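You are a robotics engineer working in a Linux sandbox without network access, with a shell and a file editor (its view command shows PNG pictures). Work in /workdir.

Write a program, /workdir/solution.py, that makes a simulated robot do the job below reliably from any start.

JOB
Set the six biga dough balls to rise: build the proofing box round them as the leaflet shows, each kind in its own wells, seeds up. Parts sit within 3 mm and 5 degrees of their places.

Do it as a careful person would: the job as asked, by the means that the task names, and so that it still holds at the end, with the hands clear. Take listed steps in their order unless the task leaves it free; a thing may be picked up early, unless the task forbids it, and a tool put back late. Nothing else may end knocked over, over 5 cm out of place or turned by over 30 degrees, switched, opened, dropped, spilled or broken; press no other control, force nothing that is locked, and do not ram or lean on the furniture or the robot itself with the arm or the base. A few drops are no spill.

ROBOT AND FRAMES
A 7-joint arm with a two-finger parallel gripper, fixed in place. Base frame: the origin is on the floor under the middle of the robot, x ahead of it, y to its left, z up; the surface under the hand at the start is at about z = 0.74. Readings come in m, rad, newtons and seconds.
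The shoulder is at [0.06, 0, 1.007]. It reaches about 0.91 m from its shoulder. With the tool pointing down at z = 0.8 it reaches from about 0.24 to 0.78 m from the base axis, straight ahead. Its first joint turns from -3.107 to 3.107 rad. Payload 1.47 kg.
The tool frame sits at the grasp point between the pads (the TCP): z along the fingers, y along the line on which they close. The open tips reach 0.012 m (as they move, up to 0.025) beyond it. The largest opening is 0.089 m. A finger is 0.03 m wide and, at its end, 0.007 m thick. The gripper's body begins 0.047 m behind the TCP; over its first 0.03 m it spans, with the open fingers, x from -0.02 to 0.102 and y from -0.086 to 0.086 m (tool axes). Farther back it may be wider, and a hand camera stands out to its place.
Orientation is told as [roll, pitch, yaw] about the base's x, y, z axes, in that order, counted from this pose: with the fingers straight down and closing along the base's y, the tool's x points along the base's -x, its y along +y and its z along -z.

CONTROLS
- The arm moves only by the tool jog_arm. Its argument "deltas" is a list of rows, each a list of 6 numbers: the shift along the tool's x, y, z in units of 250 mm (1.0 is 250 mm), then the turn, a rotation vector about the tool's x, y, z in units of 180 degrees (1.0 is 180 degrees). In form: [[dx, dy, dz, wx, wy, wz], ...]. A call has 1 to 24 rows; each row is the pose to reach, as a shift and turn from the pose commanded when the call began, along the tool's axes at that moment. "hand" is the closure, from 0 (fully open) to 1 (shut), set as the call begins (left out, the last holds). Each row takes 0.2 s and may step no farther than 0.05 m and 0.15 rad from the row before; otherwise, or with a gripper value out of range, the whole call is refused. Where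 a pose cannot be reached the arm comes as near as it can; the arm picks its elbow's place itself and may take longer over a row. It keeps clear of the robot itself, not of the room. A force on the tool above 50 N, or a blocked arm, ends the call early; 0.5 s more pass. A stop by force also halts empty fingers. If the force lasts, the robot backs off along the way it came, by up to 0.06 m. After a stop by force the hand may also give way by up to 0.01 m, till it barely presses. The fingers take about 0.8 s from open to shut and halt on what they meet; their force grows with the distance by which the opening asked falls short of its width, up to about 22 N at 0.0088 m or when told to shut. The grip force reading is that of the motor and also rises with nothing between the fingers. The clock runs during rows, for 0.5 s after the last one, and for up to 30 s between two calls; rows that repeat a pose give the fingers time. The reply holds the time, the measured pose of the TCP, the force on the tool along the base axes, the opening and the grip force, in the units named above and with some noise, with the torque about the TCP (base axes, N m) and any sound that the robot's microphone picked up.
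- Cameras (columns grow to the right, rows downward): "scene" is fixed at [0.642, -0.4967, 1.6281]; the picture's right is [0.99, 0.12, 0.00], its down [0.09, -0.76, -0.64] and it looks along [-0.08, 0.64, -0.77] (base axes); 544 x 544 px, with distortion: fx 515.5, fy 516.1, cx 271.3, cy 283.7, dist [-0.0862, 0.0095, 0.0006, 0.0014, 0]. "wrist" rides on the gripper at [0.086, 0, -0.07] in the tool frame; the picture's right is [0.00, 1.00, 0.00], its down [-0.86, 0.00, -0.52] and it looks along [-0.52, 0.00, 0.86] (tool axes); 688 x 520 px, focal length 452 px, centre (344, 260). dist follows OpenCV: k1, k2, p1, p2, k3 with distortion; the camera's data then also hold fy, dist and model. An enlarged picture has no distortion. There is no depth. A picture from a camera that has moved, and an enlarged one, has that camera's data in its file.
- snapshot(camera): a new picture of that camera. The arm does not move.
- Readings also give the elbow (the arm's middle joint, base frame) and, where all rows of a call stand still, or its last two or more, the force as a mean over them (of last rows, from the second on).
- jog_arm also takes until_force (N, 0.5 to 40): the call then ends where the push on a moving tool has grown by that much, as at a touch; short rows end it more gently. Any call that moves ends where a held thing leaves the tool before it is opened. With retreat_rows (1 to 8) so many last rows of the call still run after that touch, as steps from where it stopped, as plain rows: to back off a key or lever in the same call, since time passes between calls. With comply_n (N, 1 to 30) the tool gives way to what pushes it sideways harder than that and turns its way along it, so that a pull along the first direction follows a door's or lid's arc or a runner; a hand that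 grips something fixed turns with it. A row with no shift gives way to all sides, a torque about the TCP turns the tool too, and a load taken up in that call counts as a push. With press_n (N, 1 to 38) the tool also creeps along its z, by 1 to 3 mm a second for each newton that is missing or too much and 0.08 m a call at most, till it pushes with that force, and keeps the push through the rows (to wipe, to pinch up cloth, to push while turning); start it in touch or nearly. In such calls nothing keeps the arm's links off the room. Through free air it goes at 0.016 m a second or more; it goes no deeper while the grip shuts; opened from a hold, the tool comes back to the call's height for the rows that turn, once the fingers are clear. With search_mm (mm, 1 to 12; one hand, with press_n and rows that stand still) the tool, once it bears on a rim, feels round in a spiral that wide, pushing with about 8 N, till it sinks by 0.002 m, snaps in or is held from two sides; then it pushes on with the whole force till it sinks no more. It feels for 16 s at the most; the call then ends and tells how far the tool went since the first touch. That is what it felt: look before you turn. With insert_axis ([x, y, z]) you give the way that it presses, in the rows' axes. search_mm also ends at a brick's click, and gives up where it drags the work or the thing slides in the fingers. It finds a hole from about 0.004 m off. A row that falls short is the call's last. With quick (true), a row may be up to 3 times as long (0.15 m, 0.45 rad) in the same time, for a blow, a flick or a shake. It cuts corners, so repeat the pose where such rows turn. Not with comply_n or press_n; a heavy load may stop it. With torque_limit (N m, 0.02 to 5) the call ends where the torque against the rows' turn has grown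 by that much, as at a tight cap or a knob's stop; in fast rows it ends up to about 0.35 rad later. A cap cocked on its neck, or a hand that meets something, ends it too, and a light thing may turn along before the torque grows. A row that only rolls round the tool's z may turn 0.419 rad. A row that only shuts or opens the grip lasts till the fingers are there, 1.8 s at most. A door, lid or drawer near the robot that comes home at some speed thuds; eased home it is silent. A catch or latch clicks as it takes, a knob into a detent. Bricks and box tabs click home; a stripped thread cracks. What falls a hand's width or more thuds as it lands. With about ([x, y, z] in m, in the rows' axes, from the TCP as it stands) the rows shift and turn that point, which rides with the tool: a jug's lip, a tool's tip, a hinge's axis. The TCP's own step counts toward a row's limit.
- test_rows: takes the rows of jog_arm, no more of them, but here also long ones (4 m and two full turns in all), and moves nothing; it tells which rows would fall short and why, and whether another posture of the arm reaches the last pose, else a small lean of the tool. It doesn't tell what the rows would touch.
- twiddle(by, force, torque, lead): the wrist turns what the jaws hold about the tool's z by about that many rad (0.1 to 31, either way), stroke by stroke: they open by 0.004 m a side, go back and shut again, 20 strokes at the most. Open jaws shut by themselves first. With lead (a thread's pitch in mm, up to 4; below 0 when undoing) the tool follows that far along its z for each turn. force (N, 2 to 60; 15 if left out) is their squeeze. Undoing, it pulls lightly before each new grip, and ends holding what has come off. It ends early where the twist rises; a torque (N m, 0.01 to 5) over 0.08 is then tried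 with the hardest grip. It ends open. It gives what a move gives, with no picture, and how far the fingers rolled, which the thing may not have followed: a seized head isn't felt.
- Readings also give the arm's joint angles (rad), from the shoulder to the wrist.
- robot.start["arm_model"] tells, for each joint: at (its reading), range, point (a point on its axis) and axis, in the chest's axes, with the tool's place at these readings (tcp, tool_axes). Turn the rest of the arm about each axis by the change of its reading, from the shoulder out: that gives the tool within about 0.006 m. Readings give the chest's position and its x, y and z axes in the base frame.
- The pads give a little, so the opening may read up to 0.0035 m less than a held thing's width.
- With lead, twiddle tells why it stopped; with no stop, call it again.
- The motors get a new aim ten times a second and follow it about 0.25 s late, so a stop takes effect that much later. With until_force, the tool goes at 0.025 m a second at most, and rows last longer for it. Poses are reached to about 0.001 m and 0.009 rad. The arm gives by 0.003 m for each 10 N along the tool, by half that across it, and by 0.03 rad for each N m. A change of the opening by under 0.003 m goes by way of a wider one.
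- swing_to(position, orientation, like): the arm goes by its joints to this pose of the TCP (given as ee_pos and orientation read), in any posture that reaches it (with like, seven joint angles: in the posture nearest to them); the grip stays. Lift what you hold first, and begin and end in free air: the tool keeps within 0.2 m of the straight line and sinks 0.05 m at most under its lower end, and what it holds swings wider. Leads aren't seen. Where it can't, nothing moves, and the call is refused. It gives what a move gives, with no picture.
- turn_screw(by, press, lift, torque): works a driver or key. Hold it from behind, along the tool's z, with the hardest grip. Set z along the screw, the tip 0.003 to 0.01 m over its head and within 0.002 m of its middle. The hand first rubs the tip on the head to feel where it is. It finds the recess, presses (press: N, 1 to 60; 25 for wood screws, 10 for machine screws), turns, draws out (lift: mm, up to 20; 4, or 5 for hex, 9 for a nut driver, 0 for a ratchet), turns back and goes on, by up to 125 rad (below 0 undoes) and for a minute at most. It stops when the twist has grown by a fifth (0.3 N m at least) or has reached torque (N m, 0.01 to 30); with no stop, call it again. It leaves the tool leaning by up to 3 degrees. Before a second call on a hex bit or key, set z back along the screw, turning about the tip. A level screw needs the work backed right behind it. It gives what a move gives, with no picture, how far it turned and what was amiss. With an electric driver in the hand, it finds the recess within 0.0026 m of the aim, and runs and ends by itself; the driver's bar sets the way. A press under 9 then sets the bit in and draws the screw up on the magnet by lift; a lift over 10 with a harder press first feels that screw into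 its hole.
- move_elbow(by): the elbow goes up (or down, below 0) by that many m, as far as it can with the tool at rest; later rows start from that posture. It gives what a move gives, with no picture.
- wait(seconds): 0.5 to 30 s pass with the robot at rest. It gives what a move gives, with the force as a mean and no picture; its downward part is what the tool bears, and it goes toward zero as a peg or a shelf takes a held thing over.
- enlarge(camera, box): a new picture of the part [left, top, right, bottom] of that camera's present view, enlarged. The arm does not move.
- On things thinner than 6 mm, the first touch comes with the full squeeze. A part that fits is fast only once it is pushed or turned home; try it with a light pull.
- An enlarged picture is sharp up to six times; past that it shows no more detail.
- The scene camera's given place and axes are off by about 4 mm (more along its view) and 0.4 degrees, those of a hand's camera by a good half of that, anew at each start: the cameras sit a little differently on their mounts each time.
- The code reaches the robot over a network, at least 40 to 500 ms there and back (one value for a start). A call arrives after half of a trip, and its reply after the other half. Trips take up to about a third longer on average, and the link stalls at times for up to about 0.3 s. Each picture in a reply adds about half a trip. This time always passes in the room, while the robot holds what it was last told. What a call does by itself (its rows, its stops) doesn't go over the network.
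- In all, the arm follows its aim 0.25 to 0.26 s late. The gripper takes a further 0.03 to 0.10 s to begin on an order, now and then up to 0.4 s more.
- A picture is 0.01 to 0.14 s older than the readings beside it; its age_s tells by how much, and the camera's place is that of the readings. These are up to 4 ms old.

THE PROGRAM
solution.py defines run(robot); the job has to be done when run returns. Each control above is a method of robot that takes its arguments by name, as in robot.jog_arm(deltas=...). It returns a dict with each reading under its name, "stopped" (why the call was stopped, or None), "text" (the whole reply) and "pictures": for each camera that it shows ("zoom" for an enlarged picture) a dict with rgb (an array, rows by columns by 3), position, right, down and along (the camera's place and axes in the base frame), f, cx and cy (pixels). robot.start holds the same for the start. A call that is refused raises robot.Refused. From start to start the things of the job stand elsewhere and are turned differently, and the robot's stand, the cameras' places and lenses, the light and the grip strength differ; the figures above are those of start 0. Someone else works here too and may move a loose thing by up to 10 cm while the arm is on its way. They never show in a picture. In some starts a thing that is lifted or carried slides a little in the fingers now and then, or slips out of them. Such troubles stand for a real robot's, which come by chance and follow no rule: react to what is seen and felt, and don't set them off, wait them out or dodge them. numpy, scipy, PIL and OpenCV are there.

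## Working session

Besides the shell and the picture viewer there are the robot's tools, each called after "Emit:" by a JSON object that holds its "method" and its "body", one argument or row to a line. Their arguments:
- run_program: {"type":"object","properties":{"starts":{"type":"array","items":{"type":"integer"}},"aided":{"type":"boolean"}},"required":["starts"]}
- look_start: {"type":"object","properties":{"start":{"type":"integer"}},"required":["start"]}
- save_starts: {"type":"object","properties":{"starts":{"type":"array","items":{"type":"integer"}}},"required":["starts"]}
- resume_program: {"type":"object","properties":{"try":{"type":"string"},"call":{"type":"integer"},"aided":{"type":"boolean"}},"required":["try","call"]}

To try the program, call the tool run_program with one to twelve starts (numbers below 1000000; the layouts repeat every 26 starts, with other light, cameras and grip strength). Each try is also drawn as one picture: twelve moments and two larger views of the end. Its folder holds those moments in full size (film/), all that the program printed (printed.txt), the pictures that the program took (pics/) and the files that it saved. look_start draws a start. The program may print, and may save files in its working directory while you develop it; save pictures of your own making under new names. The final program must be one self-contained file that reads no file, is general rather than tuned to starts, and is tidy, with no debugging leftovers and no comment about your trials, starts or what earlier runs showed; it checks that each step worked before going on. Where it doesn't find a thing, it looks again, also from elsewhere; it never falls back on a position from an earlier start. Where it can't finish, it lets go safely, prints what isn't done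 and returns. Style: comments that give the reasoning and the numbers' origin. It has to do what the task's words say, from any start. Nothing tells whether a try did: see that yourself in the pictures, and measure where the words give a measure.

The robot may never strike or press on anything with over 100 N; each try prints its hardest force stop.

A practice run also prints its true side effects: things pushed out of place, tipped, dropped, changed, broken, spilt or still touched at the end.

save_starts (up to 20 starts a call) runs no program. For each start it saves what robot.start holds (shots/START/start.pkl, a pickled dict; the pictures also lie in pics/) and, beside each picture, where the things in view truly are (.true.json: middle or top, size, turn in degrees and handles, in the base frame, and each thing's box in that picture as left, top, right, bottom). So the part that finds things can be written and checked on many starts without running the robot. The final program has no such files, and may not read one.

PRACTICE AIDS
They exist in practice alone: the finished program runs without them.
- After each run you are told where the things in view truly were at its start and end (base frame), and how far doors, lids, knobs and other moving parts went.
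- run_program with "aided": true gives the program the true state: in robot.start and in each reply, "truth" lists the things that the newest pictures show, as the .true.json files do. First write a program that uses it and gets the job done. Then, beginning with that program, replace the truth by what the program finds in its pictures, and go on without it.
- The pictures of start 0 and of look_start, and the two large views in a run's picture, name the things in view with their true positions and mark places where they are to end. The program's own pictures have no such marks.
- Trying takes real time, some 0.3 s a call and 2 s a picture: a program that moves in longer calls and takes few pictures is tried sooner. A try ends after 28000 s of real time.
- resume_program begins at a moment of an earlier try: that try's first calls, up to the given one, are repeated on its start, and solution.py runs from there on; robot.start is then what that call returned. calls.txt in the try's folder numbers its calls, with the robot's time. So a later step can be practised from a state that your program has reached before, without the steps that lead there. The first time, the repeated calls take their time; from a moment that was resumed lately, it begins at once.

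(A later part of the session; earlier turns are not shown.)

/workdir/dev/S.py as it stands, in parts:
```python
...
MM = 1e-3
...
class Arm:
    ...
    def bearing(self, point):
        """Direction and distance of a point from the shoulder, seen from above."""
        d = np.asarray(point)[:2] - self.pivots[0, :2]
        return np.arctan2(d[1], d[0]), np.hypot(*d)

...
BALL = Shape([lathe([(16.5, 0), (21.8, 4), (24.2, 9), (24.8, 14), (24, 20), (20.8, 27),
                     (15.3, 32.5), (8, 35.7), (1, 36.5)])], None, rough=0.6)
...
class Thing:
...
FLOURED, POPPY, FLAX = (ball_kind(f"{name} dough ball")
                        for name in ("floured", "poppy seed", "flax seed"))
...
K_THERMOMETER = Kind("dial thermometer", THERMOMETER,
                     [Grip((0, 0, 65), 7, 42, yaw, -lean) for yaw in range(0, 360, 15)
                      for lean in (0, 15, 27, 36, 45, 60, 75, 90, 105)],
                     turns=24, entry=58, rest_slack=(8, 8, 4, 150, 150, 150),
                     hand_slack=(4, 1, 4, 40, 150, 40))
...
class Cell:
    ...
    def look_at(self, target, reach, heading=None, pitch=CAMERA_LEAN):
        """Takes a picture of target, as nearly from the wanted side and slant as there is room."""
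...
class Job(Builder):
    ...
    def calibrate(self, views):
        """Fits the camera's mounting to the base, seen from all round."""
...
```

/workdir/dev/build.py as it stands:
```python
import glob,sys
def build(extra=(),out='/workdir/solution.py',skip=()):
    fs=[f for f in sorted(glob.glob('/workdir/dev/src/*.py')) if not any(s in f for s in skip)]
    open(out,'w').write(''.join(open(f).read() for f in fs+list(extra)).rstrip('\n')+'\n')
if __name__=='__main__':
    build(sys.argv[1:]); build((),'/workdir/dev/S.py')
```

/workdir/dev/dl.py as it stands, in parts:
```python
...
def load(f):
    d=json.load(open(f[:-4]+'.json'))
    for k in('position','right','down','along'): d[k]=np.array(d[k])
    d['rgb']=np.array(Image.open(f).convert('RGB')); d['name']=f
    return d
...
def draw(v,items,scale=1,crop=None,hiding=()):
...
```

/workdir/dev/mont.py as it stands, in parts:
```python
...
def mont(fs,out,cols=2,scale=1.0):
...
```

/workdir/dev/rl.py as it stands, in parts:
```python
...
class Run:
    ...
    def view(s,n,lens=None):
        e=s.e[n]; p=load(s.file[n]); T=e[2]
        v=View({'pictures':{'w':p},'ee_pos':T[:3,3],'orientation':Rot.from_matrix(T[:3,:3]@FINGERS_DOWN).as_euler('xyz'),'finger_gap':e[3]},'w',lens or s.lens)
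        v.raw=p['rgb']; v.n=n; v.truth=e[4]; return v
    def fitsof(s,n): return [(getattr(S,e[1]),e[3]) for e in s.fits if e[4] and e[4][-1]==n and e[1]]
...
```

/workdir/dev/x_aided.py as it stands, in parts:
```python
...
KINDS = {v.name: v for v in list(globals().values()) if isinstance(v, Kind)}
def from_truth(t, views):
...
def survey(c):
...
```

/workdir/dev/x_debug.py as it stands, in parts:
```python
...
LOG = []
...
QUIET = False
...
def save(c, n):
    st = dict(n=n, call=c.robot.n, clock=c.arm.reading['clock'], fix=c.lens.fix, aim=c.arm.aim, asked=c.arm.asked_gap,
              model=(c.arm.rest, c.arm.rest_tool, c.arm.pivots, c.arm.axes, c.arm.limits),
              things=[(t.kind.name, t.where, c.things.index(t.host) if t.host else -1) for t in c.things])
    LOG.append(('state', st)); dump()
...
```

```bash
cd /workdir; cat > dev/lg.sh <<'E'
#!/bin/bash
# lg.sh RUN from to : compact log between two call numbers
awk -v a=$2 -v b=$3 '/^#/{n=substr($1,2)+0} n>=a&&n<=b' runs/$1*/log.txt | grep -v snapshot | sed -E "s/jog_arm/j/; s/ q3 [-0-9.]*//; s/\{'hand': ([0-9.]{1,5})[0-9]*\}/h\1/; s/\{'until_force': ([0-9.]*)\}/u\1/; s/stopped in row ([0-9]*): the force.*/TOUCH\1/" | cut -c1-${4:-150}
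E
chmod +x dev/lg.sh; dev/lg.sh 015 156 243 | grep -v settle
```

```text
  fit PAN [156.] d [0.02,0.,-0.] [-0.,-0.,0.18] sup 0.89 0.87 n 460 at [428.31,297.36,780.77] -44.94
  fit BALL [156.] d [0.09,0.69,0.] [0.,0.,-0.] sup 0.91 0.90 n 120 at [451.06,321.14,783.77] 60.06
check [-0.69,-0.09,-0.] 0
===== 5 floured dough ball after call 156
#157 264.3 j 1 h0.346 [448.8,319.4,896.3] F [0.3,0.1,0.1] [-0.04,0.03,0.03] gap 57.6/0N 
#158 267.4 swing_to 0  [636.,-137.6,894.6] F [-0.4,0.,-0.3] [0.02,0.02,-0.01] gap 57.6/0N 
  fit BALL [159.] d [-1.42,-1.29,2.99] [0.,0.,0.] sup 1.00 1.00 n 120 at [637.45,-138.26,742.99] 97.00
#160 269.9 j 6  [637.4,-138.1,819.5] F [0.,-0.6,0.] [0.01,-0.01,0.02] gap 57.6/0N 
  fit BALL [159.,161.] d [-0.04,-0.01,0.11] [0.,0.,0.] sup 0.55 0.51 n 240 at [637.47,-138.3,743.1] 97.00
#162 273.1 j 9 u4 [638.,-138.1,780.6] F [1.,-0.7,0.2] [0.02,0.03,0.02] gap 57.6/0N 
#163 274.2 j 1 h0.527 [638.1,-138.2,780.9] F [-0.1,0.9,-0.9] [-0.01,0.01,-0.02] gap 41.4/0N 
#164 275.4 j 1 h0.595 [638.,-138.2,780.9] F [0.,-0.4,0.1] [-0.01,0.04,0.] gap 35.4/0N 
#165 276.8 j 1 h0.346 [638.,-138.2,780.9] F [-0.3,0.9,0.2] [-0.01,-0.01,0.01] gap 57.6/0N 
TROUBLE the fingers shut to 35.4 mm on the floured dough ball
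#166 281.7 j 7  [637.3,-138.1,894.8] F [0.7,0.5,-0.3] [-0.03,0.,0.01] gap 57.6/0N 
#167 282.7 swing_to 0  [637.2,-138.,894.5] F [0.9,-0.7,0.4] [0.03,0.01,0.02] gap 57.6/0N 
  fit BALL [168.] d [1.07,7.42,1.43] [0.,0.,0.] sup 0.13 0.04 n 120 at [629.97,-138.14,744.53] 97.00
TROUBLE the floured dough ball is not where it was
#169 284.6 j 1 h0.0 [637.3,-138.,894.6] F [0.4,-0.1,-0.4] [-0.01,0.02,0.] gap 88.5/0N 
#170 286.3 swing_to 0  [633.3,-101.7,1088.2] F [-0.1,-0.7,-0.1] [-0.04,-0.01,0.] gap 88.5/0N 
AGAIN {'name': 'floured dough ball', 'centre': [0.695, -0.164, 0.758], 'size': [0.048, 0.048, 0.036], 'yaw': 99.0, 'tilt': 0, 'foot_top_z': [0.74, 0.7
#172 289.1 j 1 h0.346 [633.,-100.9,1088.7] F [0.4,-0.1,-0.2] [-0.01,-0.03,-0.02] gap 57.5/0N 
#173 290.7 swing_to 0  [695.3,-164.5,894.6] F [-1.3,-0.4,-0.2] [0.05,-0.01,0.01] gap 57.5/0N 
  fit BALL [174.] d [-1.22,-0.98,2.83] [0.,0.,0.] sup 1.00 1.00 n 120 at [696.16,-165.05,742.83] 99.00
#175 293.2 j 6  [695.7,-164.8,818.9] F [0.7,0.1,-0.7] [0.02,-0.02,-0.01] gap 57.5/0N 
  fit BALL [174.,176.] d [0.16,0.05,-0.85] [0.,0.,0.] sup 1.00 1.00 n 240 at [696.08,-164.9,741.98] 99.00
#177 296.5 j 10 u4 [696.8,-165.2,778.4] F [1.9,-0.2,-0.1] [0.02,0.02,0.] gap 57.5/0N 
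#178 297.8 j 1 h0.527 [697.,-165.2,778.9] F [0.7,-0.1,-0.5] [-0.04,0.01,-0.03] gap 47.8/11N 
#179 299.6 j 5  [696.3,-164.9,808.2] F [0.4,-0.5,0.] [0.,-0.02,-0.02] gap 47.8/11N 
#180 302.8 j 7  [696.1,-165.5,909.9] F [0.3,-1.1,-1.3] [-0.03,-0.01,0.] gap 47.8/11N 
#181 306.8 j 15  [380.6,229.8,908.3] F [0.7,0.6,0.2] [-0.03,-0.02,0.01] gap 47.8/11N 
  fit BALL [182.] d [-0.24,-1.69,0.81] [-0.,0.,-0.] sup 0.90 0.85 n 86 at [381.59,230.09,870.57] 60.10
  fit PAN [182.] d [-0.2,-0.06,0.] [0.,-0.,-0.11] sup 0.88 0.80 n 344 at [428.13,297.46,780.77] -44.94
#183 309.7 j 8  [404.7,273.4,832.1] F [0.2,0.1,0.1] [0.01,0.01,-0.01] gap 47.8/11N 
  fit BALL [184.] d [-0.49,0.11,0.43] [0.,0.,0.] sup 0.95 0.93 n 88 at [405.86,274.2,793.94] 60.10
  fit PAN [182.,184.] d [0.01,0.31,0.] [0.,0.,0.77] sup 0.82 0.79 n 774 at [428.35,297.67,780.77] -44.90
#185 311.6 j 2  [403.,274.,833.6] F [-0.6,0.1,-0.7] [0.02,0.,0.01] gap 47.8/11N 
#186 312.8 j 2  [404.3,273.2,833.4] F [0.1,-0.1,0.] [0.,0.01,-0.03] gap 47.8/11N 
#187 316.1 j 15 u3 [403.7,274.3,823.] F [-0.1,0.,-0.5] [0.01,-0.06,0.06] gap 47.8/11N TOUCH13
left 1.066
centre [0.2,-0.81,-0.]
#188 317.4 j 1 h0.414 [403.7,274.3,823.] F [-0.5,1.,0.7] [0.02,0.,0.03] gap 51.5/0N 
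#189 319.2 j 5  [404.5,274.5,895.9] F [-0.3,0.1,0.6] [0.02,0.01,-0.03] gap 51.5/0N 
  fit PAN [190.] d [0.21,-0.07,0.] [-0.,0.,-0.83] sup 0.89 0.87 n 489 at [428.45,297.47,780.77] -44.95
  fit BALL [190.] d [1.54,0.15,0.] [-0.,-0.,-0.] sup 0.80 0.75 n 120 at [405.78,275.52,783.77] 60.05
check [-0.54,1.45,-0.] 0
===== 6 poppy seed dough ball after call 190
#191 326.0 j 1 h0.346 [404.5,274.5,895.7] F [0.9,-0.1,0.1] [0.01,0.01,-0.02] gap 57.7/0N 
#192 329.2 swing_to 0  [763.1,213.5,898.6] F [0.1,-0.6,-0.5] [-0.01,0.03,0.04] gap 57.7/0N 
  fit BALL [193.] d [-0.96,0.45,-14.22] [0.,0.,0.] sup 0.77 0.73 n 104 at [824.55,193.1,725.78] 147.00
#194 331.9 j 7  [800.3,199.4,795.8] F [0.1,0.6,-0.4] [0.,-0.01,-0.03] gap 57.7/0N 
  fit BALL [193.,195.] d [0.91,0.16,-3.79] [0.,0.,0.] sup 0.79 0.76 n 208 at [823.71,193.45,721.99] 147.00
#196 335.1 j 10 u4 [813.1,196.9,765.7] F [-0.7,-0.2,0.1] [-0.02,0.05,0.01] gap 57.7/1N TOUCH10
#197 336.5 j 3  [802.1,201.3,797.4] F [0.2,-0.1,-0.3] [0.02,0.03,-0.02] gap 57.7/0N 
TROUBLE the fingers met something beside the poppy seed dough ball
#198 342.7 j 7  [758.5,213.6,900.4] F [-0.8,0.6,-0.4] [-0.01,0.01,-0.01] gap 57.7/0N 
#199 346.0 swing_to 0  [535.1,109.8,895.] F [-0.2,-0.9,0.1] [0.01,-0.02,-0.02] gap 57.7/0N 
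  fit BALL [200.] d [-0.16,3.84,-4.71] [0.,0.,0.] sup 0.89 0.89 n 120 at [537.6,112.83,747.29] -45.00
#201 348.2 j 5  [538.4,113.5,824.5] F [-0.2,0.2,1.1] [0.01,0.02,0.01] gap 57.7/0N 
  fit BALL [200.,202.] d [-0.08,-0.82,2.07] [0.,0.,0.] sup 0.84 0.83 n 240 at [536.96,112.3,749.35] -45.00
#203 351.4 j 9 u4 [537.,111.9,785.6] F [-0.7,-0.2,-0.4] [0.,-0.02,0.01] gap 57.7/0N 
#204 352.5 j 1 h0.527 [536.8,112.3,785.6] F [-0.6,0.2,0.] [0.01,0.01,-0.02] gap 46.0/8N 
#205 354.3 j 5  [537.6,113.6,815.7] F [-0.7,0.3,0.4] [-0.01,0.,-0.01] gap 46.0/9N 
#206 357.2 j 6  [537.4,112.4,909.4] F [0.4,0.5,-0.4] [-0.01,-0.01,-0.02] gap 46.0/9N 
#207 362.4 j 20  [494.7,188.1,910.] F [0.,-1.2,-1.1] [0.01,0.,-0.02] gap 46.0/9N 
#208 367.2 j 20  [453.2,265.6,909.3] F [-0.5,-0.4,-0.6] [-0.05,-0.01,-0.03] gap 46.0/8N 
#209 368.8 j 4  [446.8,276.2,909.9] F [0.7,0.1,-0.4] [0.01,-0.01,-0.01] gap 46.0/8N 
  fit BALL [210.] d [3.21,0.15,-3.73] [-0.,-0.,-0.] sup 0.91 0.90 n 76 at [443.84,276.24,877.38] -74.79
  fit PAN [210.] d [-0.75,-0.16,-0.] [-0.,0.,0.11] sup 0.92 0.91 n 374 at [427.81,297.88,780.77] -44.94
#211 371.7 j 8  [500.4,275.2,826.9] F [0.3,-0.1,0.6] [0.03,-0.02,0.01] gap 46.0/8N 
  fit BALL [212.] d [0.4,-0.18,-0.4] [-0.,-0.,-0.] sup 0.95 0.90 n 76 at [497.04,275.06,794.77] -74.79
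  fit PAN [210.,212.] d [0.14,-0.,0.] [-0.,-0.,0.18] sup 0.86 0.84 n 644 at [427.91,297.78,780.77] -44.93
#213 373.6 j 2  [500.6,276.1,827.4] F [0.,0.2,-0.8] [-0.02,0.,0.01] gap 46.0/8N 
#214 376.7 j 15 u3 [499.7,277.3,817.7] F [-0.2,-0.3,-0.4] [0.01,-0.03,-0.01] gap 46.0/9N TOUCH12
left 1.828
centre [0.33,-1.36,-0.]
#215 378.3 j 4  [499.6,275.7,819.] F [0.1,0.2,-0.4] [-0.01,-0.02,-0.01] gap 46.0/8N 
#216 380.1 j 4 u3 [500.,276.,817.7] F [0.2,0.5,0.5] [-0.01,0.03,0.02] gap 46.0/9N TOUCH4
centre [0.09,-0.06,-0.]
#217 381.3 j 1 h0.414 [499.5,276.1,817.4] F [-0.2,0.6,-0.4] [-0.01,0.04,0.] gap 52.0/0N 
#218 383.3 j 6  [500.3,275.5,895.] F [-0.2,0.1,0.] [-0.01,0.,-0.01] gap 52.5/0N 
  fit PAN [219.] d [1.83,0.26,0.] [-0.,0.,-3.] sup 0.93 0.92 n 454 at [429.39,296.67,780.77] -45.10
  fit BALL [219.] d [-0.01,-5.64,0.] [-0.,0.,0.] sup 0.75 0.69 n 120 at [492.63,273.04,783.74] -75.10
check [-2.83,-4.88,-0.] 0
TROUBLE the poppy seed dough ball lies 5.6 mm off
#220 390.9 j 1 h0.346 [500.3,275.5,894.8] F [-0.1,0.2,-0.1] [0.03,0.,-0.01] gap 58.4/0N 
#221 392.7 swing_to 0  [493.1,272.1,894.6] F [0.6,0.1,-0.1] [-0.02,0.,-0.02] gap 58.4/0N 
  fit BALL [222.] d [-6.4,-0.66,0.] [-0.,0.,0.] sup 0.88 0.82 n 120 at [490.34,279.06,783.74] -75.10
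#223 394.6 j 3  [490.4,279.9,861.7] F [-0.1,-0.1,-0.4] [0.,-0.01,0.01] gap 58.4/0N 
  fit BALL [222.,224.] d [-0.35,0.01,0.] [-0.,0.,0.] sup 0.75 0.72 n 240 at [490.26,279.4,783.74] -75.10
#225 398.0 j 10 u4 [489.6,278.8,819.5] F [0.6,0.5,-0.2] [0.01,0.03,0.] gap 58.4/0N 
#226 399.9 j 1 h0.527 [489.8,278.6,820.1] F [0.9,0.2,0.2] [0.02,-0.02,0.05] gap 47.7/11N 
#227 401.6 j 5  [490.9,278.8,850.8] F [-0.1,0.2,-0.2] [0.02,0.02,0.03] gap 47.7/11N 
#228 404.0 j 5  [489.9,279.3,910.5] F [0.6,-0.7,-0.8] [0.01,0.02,0.01] gap 47.7/11N 
#229 406.5 j 8  [447.2,274.,909.8] F [0.,0.2,0.1] [0.02,0.02,-0.01] gap 47.7/10N 
  fit BALL [230.] d [6.26,0.03,-3.27] [0.,-0.,0.] sup 0.66 0.61 n 80 at [440.54,274.97,876.75] -30.24
  fit PAN [230.] d [0.07,0.28,0.] [-0.,-0.,1.03] sup 0.94 0.93 n 363 at [429.63,296.81,780.77] -45.04
#231 409.4 j 8  [504.2,273.5,827.3] F [-0.1,0.3,0.] [0.02,-0.01,0.] gap 47.7/10N 
  fit BALL [232.] d [-1.11,0.16,0.57] [-0.,-0.,-0.] sup 0.70 0.54 n 82 at [498.88,274.61,793.64] -30.13
  fit PAN [230.,232.] d [0.03,-0.03,-0.] [-0.,-0.,-0.22] sup 0.83 0.80 n 647 at [429.63,296.77,780.77] -45.06
#233 411.5 j 13 u3 [504.7,273.6,827.2] F [0.4,0.1,0.5] [-0.03,0.01,0.02] gap 47.7/10N TOUCH3
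left 9.794
#234 412.6 j 2  [504.9,273.6,828.1] F [-0.5,-0.5,-0.2] [0.,0.03,0.01] gap 47.7/11N 
#235 414.2 j 4  [505.,273.6,828.2] F [-0.5,-0.1,0.3] [-0.01,0.03,-0.02] gap 47.7/12N 
  fit BALL [236.] d [-0.89,-0.28,0.97] [0.,0.,0.] sup 0.69 0.68 n 84 at [500.5,274.43,793.58] -30.13
  fit PAN [230.,236.] d [0.13,-0.01,-0.] [0.,0.,0.47] sup 0.83 0.82 n 650 at [429.72,296.67,780.77] -45.03
#237 416.0 j 2  [502.3,273.2,829.1] F [0.1,0.9,-0.1] [-0.04,0.01,-0.03] gap 47.7/11N 
#238 417.1 j 2  [503.6,273.2,829.] F [0.5,0.4,-0.8] [-0.03,0.,-0.03] gap 47.7/11N 
#239 418.3 j 2  [502.3,272.9,829.8] F [0.5,-0.7,-0.2] [0.03,0.,-0.02] gap 47.7/11N 
#240 420.1 j 15 u3 [502.2,273.2,827.2] F [-0.1,0.,0.2] [-0.02,-0.02,0.03] gap 47.7/11N TOUCH5
left 8.828
centre [0.67,0.54,-0.]
#241 421.3 j 1 h0.414 [502.1,273.1,827.1] F [0.5,-0.1,0.1] [-0.03,-0.01,-0.01] gap 51.6/0N 
#242 423.0 j 5  [501.5,273.7,896.1] F [0.4,-0.1,0.1] [0.02,0.,0.01] gap 51.6/0N 
  fit PAN [243.] d [-0.04,0.17,0.] [0.,-0.,0.3] sup 0.88 0.82 n 448 at [429.81,296.82,780.77] -45.01
  fit BALL [243.] d [0.25,-2.2,-0.] [0.,-0.,0.] sup 0.68 0.64 n 120 at [497.65,272.71,783.74] -30.01
check [0.81,-2.06,0.] 0
===== 7 poppy seed dough ball after call 243
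TROUBLE no way to take the poppy seed dough ball
TROUBLE no way to take the poppy seed dough ball
TROUBLE no way to take the poppy seed dough ball
TROUBLE no way to take the poppy seed dough ball
TROUBLE no way to take the poppy seed dough ball
TROUBLE no way to take the poppy seed dough ball
```

```bash
cd /workdir; cat > dev/t17.py <<'E'
from rl import *
r=Run('015'); ims=[]
for n in (193,195,200,202,210,212,219,224,230,243):
    v=r.view(n); it=[x for x in r.fitsof(n) if x[0] is BALL][:1]
    im=draw(v,it,2.5,50); ims.append(cv2.resize(im,(360,int(360*im.shape[0]/im.shape[1]))))
    print(n,[(t['centre'],t['tilt']) for t in v.truth if 'poppy' in t['name']],it[0][1][:3,3]/MM)
mont(ims,'v/a.png',4)
E
python3 dev/t17.py
```

```text
193 [([0.824, 0.194, 0.758], 0), ([0.535, 0.11, 0.77], 0)] [824.55 193.1  725.78]
195 [([0.824, 0.194, 0.758], 0), ([0.535, 0.11, 0.77], 0)] [823.71 193.45 721.99]
200 [([0.824, 0.194, 0.758], 0), ([0.535, 0.11, 0.77], 0)] [537.6  112.83 747.29]
202 [([0.824, 0.194, 0.758], 0), ([0.535, 0.11, 0.77], 0)] [536.96 112.3  749.35]
210 [([0.824, 0.194, 0.758], 0), ([0.444, 0.276, 0.894], 0)] [443.84 276.24 877.38]
212 [([0.824, 0.194, 0.758], 0), ([0.498, 0.275, 0.811], 0)] [497.04 275.06 794.77]
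219 [([0.824, 0.194, 0.758], 0), ([0.499, 0.275, 0.802], 0)] [492.63 273.04 783.74]
224 [([0.824, 0.194, 0.758], 0), ([0.499, 0.275, 0.802], 0)] [490.26 279.4  783.74]
230 [([0.824, 0.194, 0.758], 0), ([0.456, 0.274, 0.891], 0)] [440.54 274.97 876.75]
243 [([0.824, 0.194, 0.758], 0), ([0.505, 0.274, 0.804], 10)] [497.65 272.71 783.74]
```

View /workdir/v/a.png

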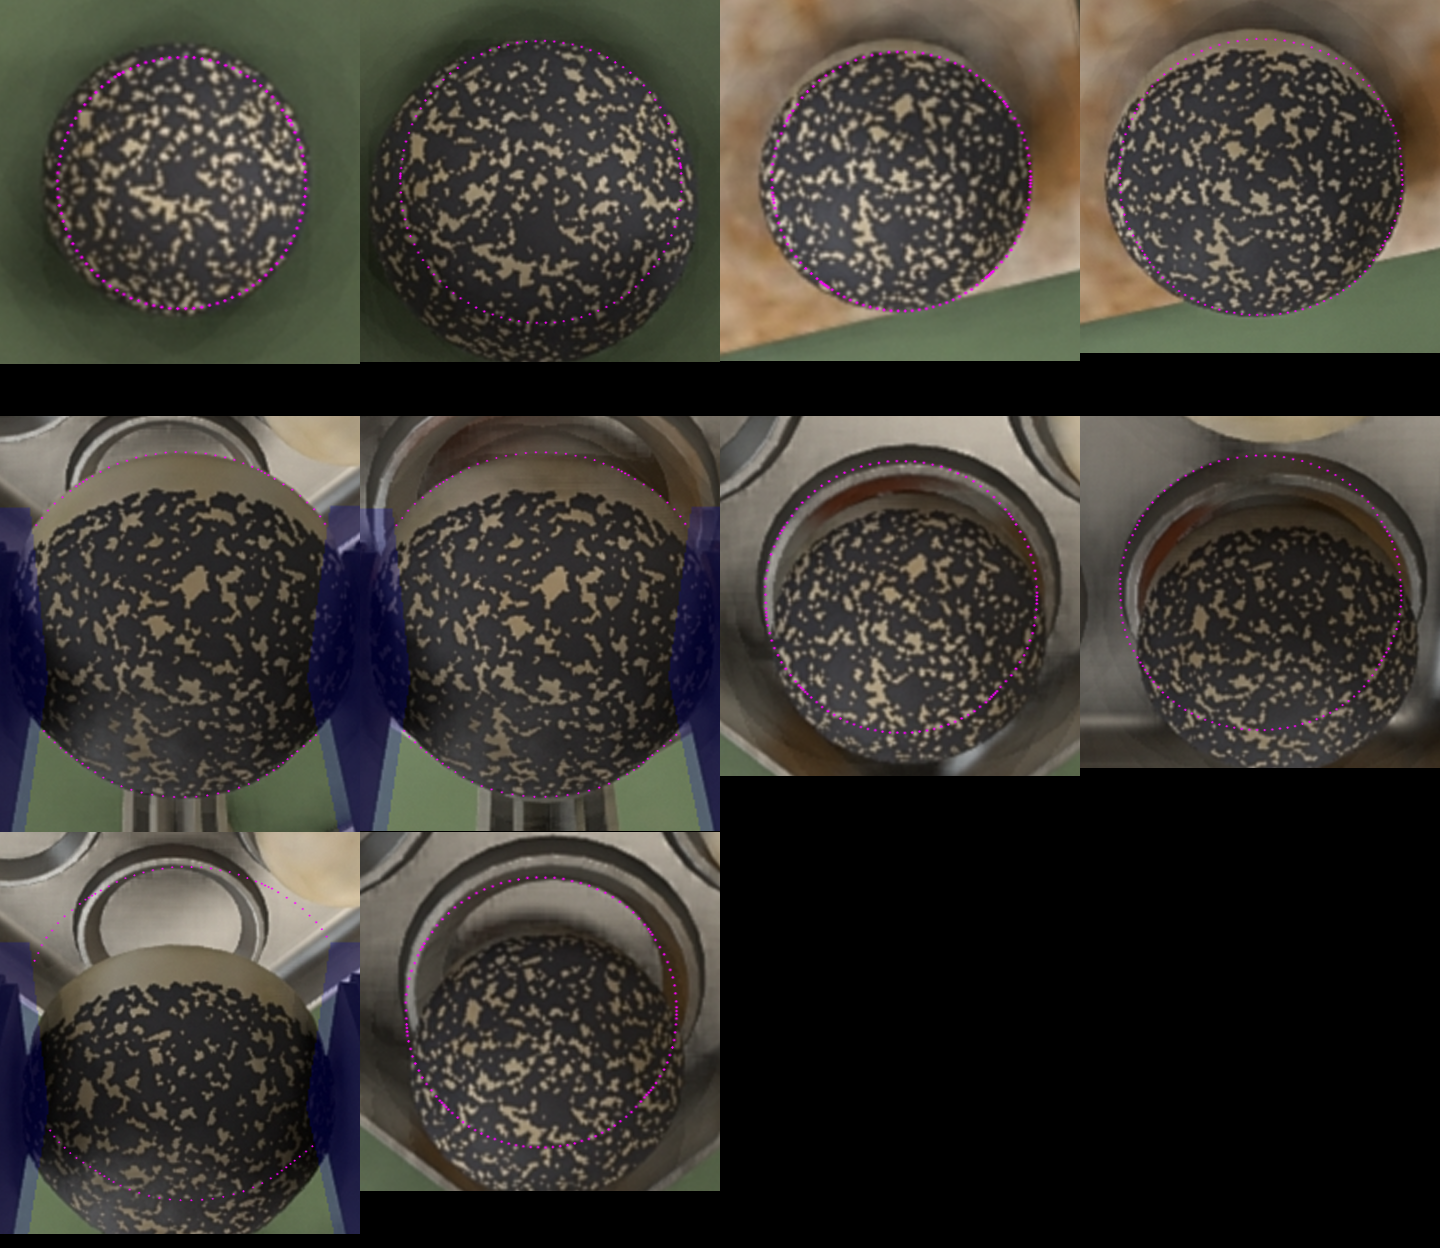

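```bash
cd /workdir; cat dev/x_close.py | head -70; python3 - <<'E'
import pickle,glob
for f in glob.glob('runs/00[89]*/data.pkl'):
    d=pickle.load(open(f,'rb')); print(f,type(d),len(d), (list(d.keys()) if isinstance(d,dict) else [ (type(x),len(x)) for x in d[:2]]))
E
sed -n 1,25p dev/t7.py
```

```text
CAMERA_AT = np.array([0.086, 0, -0.07])
CAMERA_LEAN = 31.1 * DEG

def looking_at(target, reach, yaw, slant=0.0):
    axes = tool_axes(yaw, CAMERA_LEAN - slant)
    sight = axes @ np.array([-np.sin(CAMERA_LEAN), 0, np.cos(CAMERA_LEAN)])
    return pose(np.asarray(target) - reach * sight - axes @ CAMERA_AT, axes)

def table_arc(reading, radius):
    view = View(reading, "scene", Lens())
    r, g, b = view.rgb.transpose(2, 0, 1) + 1
    green = ((g > 1.1 * r) & (g > 1.1 * b)).astype(np.uint8)
    green = cv2.morphologyEx(green, cv2.MORPH_OPEN, np.ones((7, 7), np.uint8))
    points = view.on_level(np.argwhere(green)[:, ::-1], TABLE)[:, :2]
    points = points[np.hypot(*points.T) < 1.3]
    hull = ConvexHull(points).equations
    angles = np.arange(-150, 150) * DEG
    arc = radius * np.c_[np.cos(angles), np.sin(angles)]
    inside = (arc @ hull[:, :2].T + hull[:, 2]).max(1) < 0
    return angles[inside].min(), angles[inside].max()

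import pickle
def run(robot):
    arm = Arm(robot); L = Lens(); out=[]; truth={}
    def note(r):
        for t in r.get('truth',[]): truth[(t['name'],tuple(t['centre']))]=t
    def snap(tag):
        r={**arm.reading,**robot.snapshot(camera='wrist')}; note(r); out.append((tag,r)); return r
    note(robot.start)
    a0,a1=table_arc(robot.start,0.62)
    print(a0/DEG,a1/DEG)
    a0+=0.3;a1-=0.3
    n=int(np.ceil((a1-a0)/0.6))+1
    for a in np.linspace(a0,a1,n):
        T=looking_at([0.62*np.cos(a),0.62*np.sin(a),TABLE],0.56,a+np.pi)
        arm.swing(T); arm.move(T)
        r=snap('survey')
        v=View(r,'wrist',L)
    b=[t for t in truth.values() if t['name']=='proofing box base'][0]
    c=np.array(b['centre']); az=np.arctan2(c[1],c[0])
    for yaw,sl in ((az+np.pi-2.2,15),(az+np.pi-1.0,35),(az+np.pi,0),(az+np.pi+1.0,35),(az+np.pi+2.2,15)):
        T=looking_at([c[0],c[1],.79],0.33,yaw,sl*DEG)
        if arm.posture(T) is None: print('no posture',yaw); continue
        arm.swing(T); arm.move(T); snap('base')
    def shots(tag,c,views,w=86):
        az=np.arctan2(c[1],c[0])
        for yaw,sl,d in views:
            T=looking_at(c,d,az+yaw,sl*DEG)
            if arm.posture(T) is None: print('no posture',tag,yaw); continue
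            arm.swing(at_height(T,max(T[2,3],1.0))) if arm.posture(at_height(T,max(T[2,3],1.0))) is not None else arm.swing(T)
            arm.move(T); snap(tag)
            r=robot.enlarge(camera='wrist',box=[344-w,260-int(w*.756),344+w,260+int(w*.756)]); out.append((tag+'zoom',{**arm.reading,**r}))
            if T[2,3]<1.0: arm.jog(arm.line(at_height(T,1.0)))
    T=arm.aim
    for k in range(10):
        arm.move(shifted(T,np.array([0.0004,0.0003,-0.0003])*k)); snap('step')
    c={0.474:[0.785,-0.325,0.755],0.386:[0.832,0.124,0.783]}[b['centre'][0]]
    shots('thermo',c,[(np.pi,-15,.3),(np.pi,-35,.3),(0.4,55,.33),(-0.4,55,.33),(-1.2,35,.3),(1.2,35,.3)])
    if b['centre'][0]==0.474:
        shots('ball',[0.398,-0.493,0.758],[(1.3,72,.30),(np.pi,0,.25)],60)
        shots('tilted',[0.35,-0.191,0.764],[(-1.8,55,.28),(np.pi,0,.25)],70)
        shots('lid',[0.382,0.286,0.75],[(-1.0,70,.33)],130)
        shots('pan',[0.546,-0.303,0.75],[(1.2,65,.33),(-1.3,50,.3)],130)
    for t in truth.values():
        if not any(k in t['name'] for k in('ball','pane','rail','tile','roll pan','proofing box base','lid')): print(t)
    pickle.dump((robot.start,out,list(truth.values())),open('data.pkl','wb'))
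runs/008_start0/data.pkl <class 'tuple'> 3 [(<class 'dict'>, 16), (<class 'list'>, 9)]
runs/008_start11/data.pkl <class 'tuple'> 3 [(<class 'dict'>, 16), (<class 'list'>, 9)]
runs/008_start22/data.pkl <class 'tuple'> 3 [(<class 'dict'>, 16), (<class 'list'>, 9)]
runs/009_start11/data.pkl <class 'tuple'> 3 [(<class 'dict'>, 16), (<class 'list'>, 23)]
runs/009_start22/data.pkl <class 'tuple'> 3 [(<class 'dict'>, 16), (<class 'list'>, 33)]
from t6 import *
from scipy.optimize import least_squares
def pfit(make,p0,vs,W,col,wins=(5,3,2,2,1.5),prior=.02,dof=(0,1,5)):
    p=np.r_[p0,np.zeros(len(dof))]; n=len(p0)
    def WW(p):
        s=np.zeros(6); s[list(dof)]=p[n:]; return W@pose(s[:3]*MM,turn(s[3:]*.01))
    sh=Shape(dummy,col,outlined=False)
    for w in wins:
        rows=make(p[:n]); M=[]
        for v in vs:
            ok=np.flatnonzero(v.shows(apply(WW(p),rows[:,0])))
            if len(ok)==0: continue
            px,nm,s=find_edges(v,sh,WW(p),rows[ok],w*(2 if v.focal[0]>600 else 1)); g=s>4
            M.append((v,ok[g],px[g],nm[g]))
        def res(q):
            r=apply(WW(q),make(q[:n])[:,0])
            return np.r_[np.concatenate([np.sum(nm*(px-v.project(r[ok])[0]),1) for v,ok,px,nm in M]),(q[:n]-p0)*prior]
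        s=least_squares(res,p,loss='cauchy',f_scale=.5); p=s.x
    return p.round(2),np.median(np.abs(s.fun)).round(2),WW(p)
def circ(r,x,y,z,s,n=60):
    a=np.arange(n)*2*np.pi/n; o=np.c_[np.cos(a),np.sin(a),0*a]
    return np.stack([(o*r+(x,y,z))*MM,np.c_[-o[:,1],o[:,0],0*a],s*o],1)
def rct(x,y,z,s,m=14,n=40):
    t=np.linspace(-1,1,n)[:,None]; R=[]
    for g in(1,-1):
```

```bash
cd /workdir; cat > dev/x_survey.py <<'E'
def job(robot):
    global QUIET
    c = Job(robot)
    views = survey(c)
    for t in robot.truth.values():
        if t['name'] in KINDS: c.things.append(Thing(KINDS[t['name']], from_truth(t, views)))
    LOG.append(('nsurvey', len(views)))
    c.calibrate(views); LOG.append(('lens', c.lens.fix)); LOG.append(('truth', list(robot.truth.values()))); save(c, 0)
    ts = list(robot.truth.values()); picks = []
    for k in (FLOURED, POPPY, FLAX):
        picks.append(max((t for t in ts if t['name'] == k.name), key=lambda t: t['tilt'] + 100 * t['centre'][2]))
    picks += [t for t in ts if t['name'] == K_THERMOMETER.name]
    for t in sorted(picks, key=lambda t: c.arm.bearing(t['centre'])[0]):
        try:
            az = c.arm.bearing(t['centre'])[0]
            c.look_at(t['centre'], 0.23, az + np.pi, 0.0 if np.hypot(*t['centre'][:2]) < .75 else 0.4); LOG.append(('hover', robot.n, t))
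        except Trouble as e: print(t['name'], e)
E
python3 dev/build.py dev/x_debug.py dev/x_aided.py dev/x_survey.py; python3 -c "import solution"
```

```text
(no output)
```

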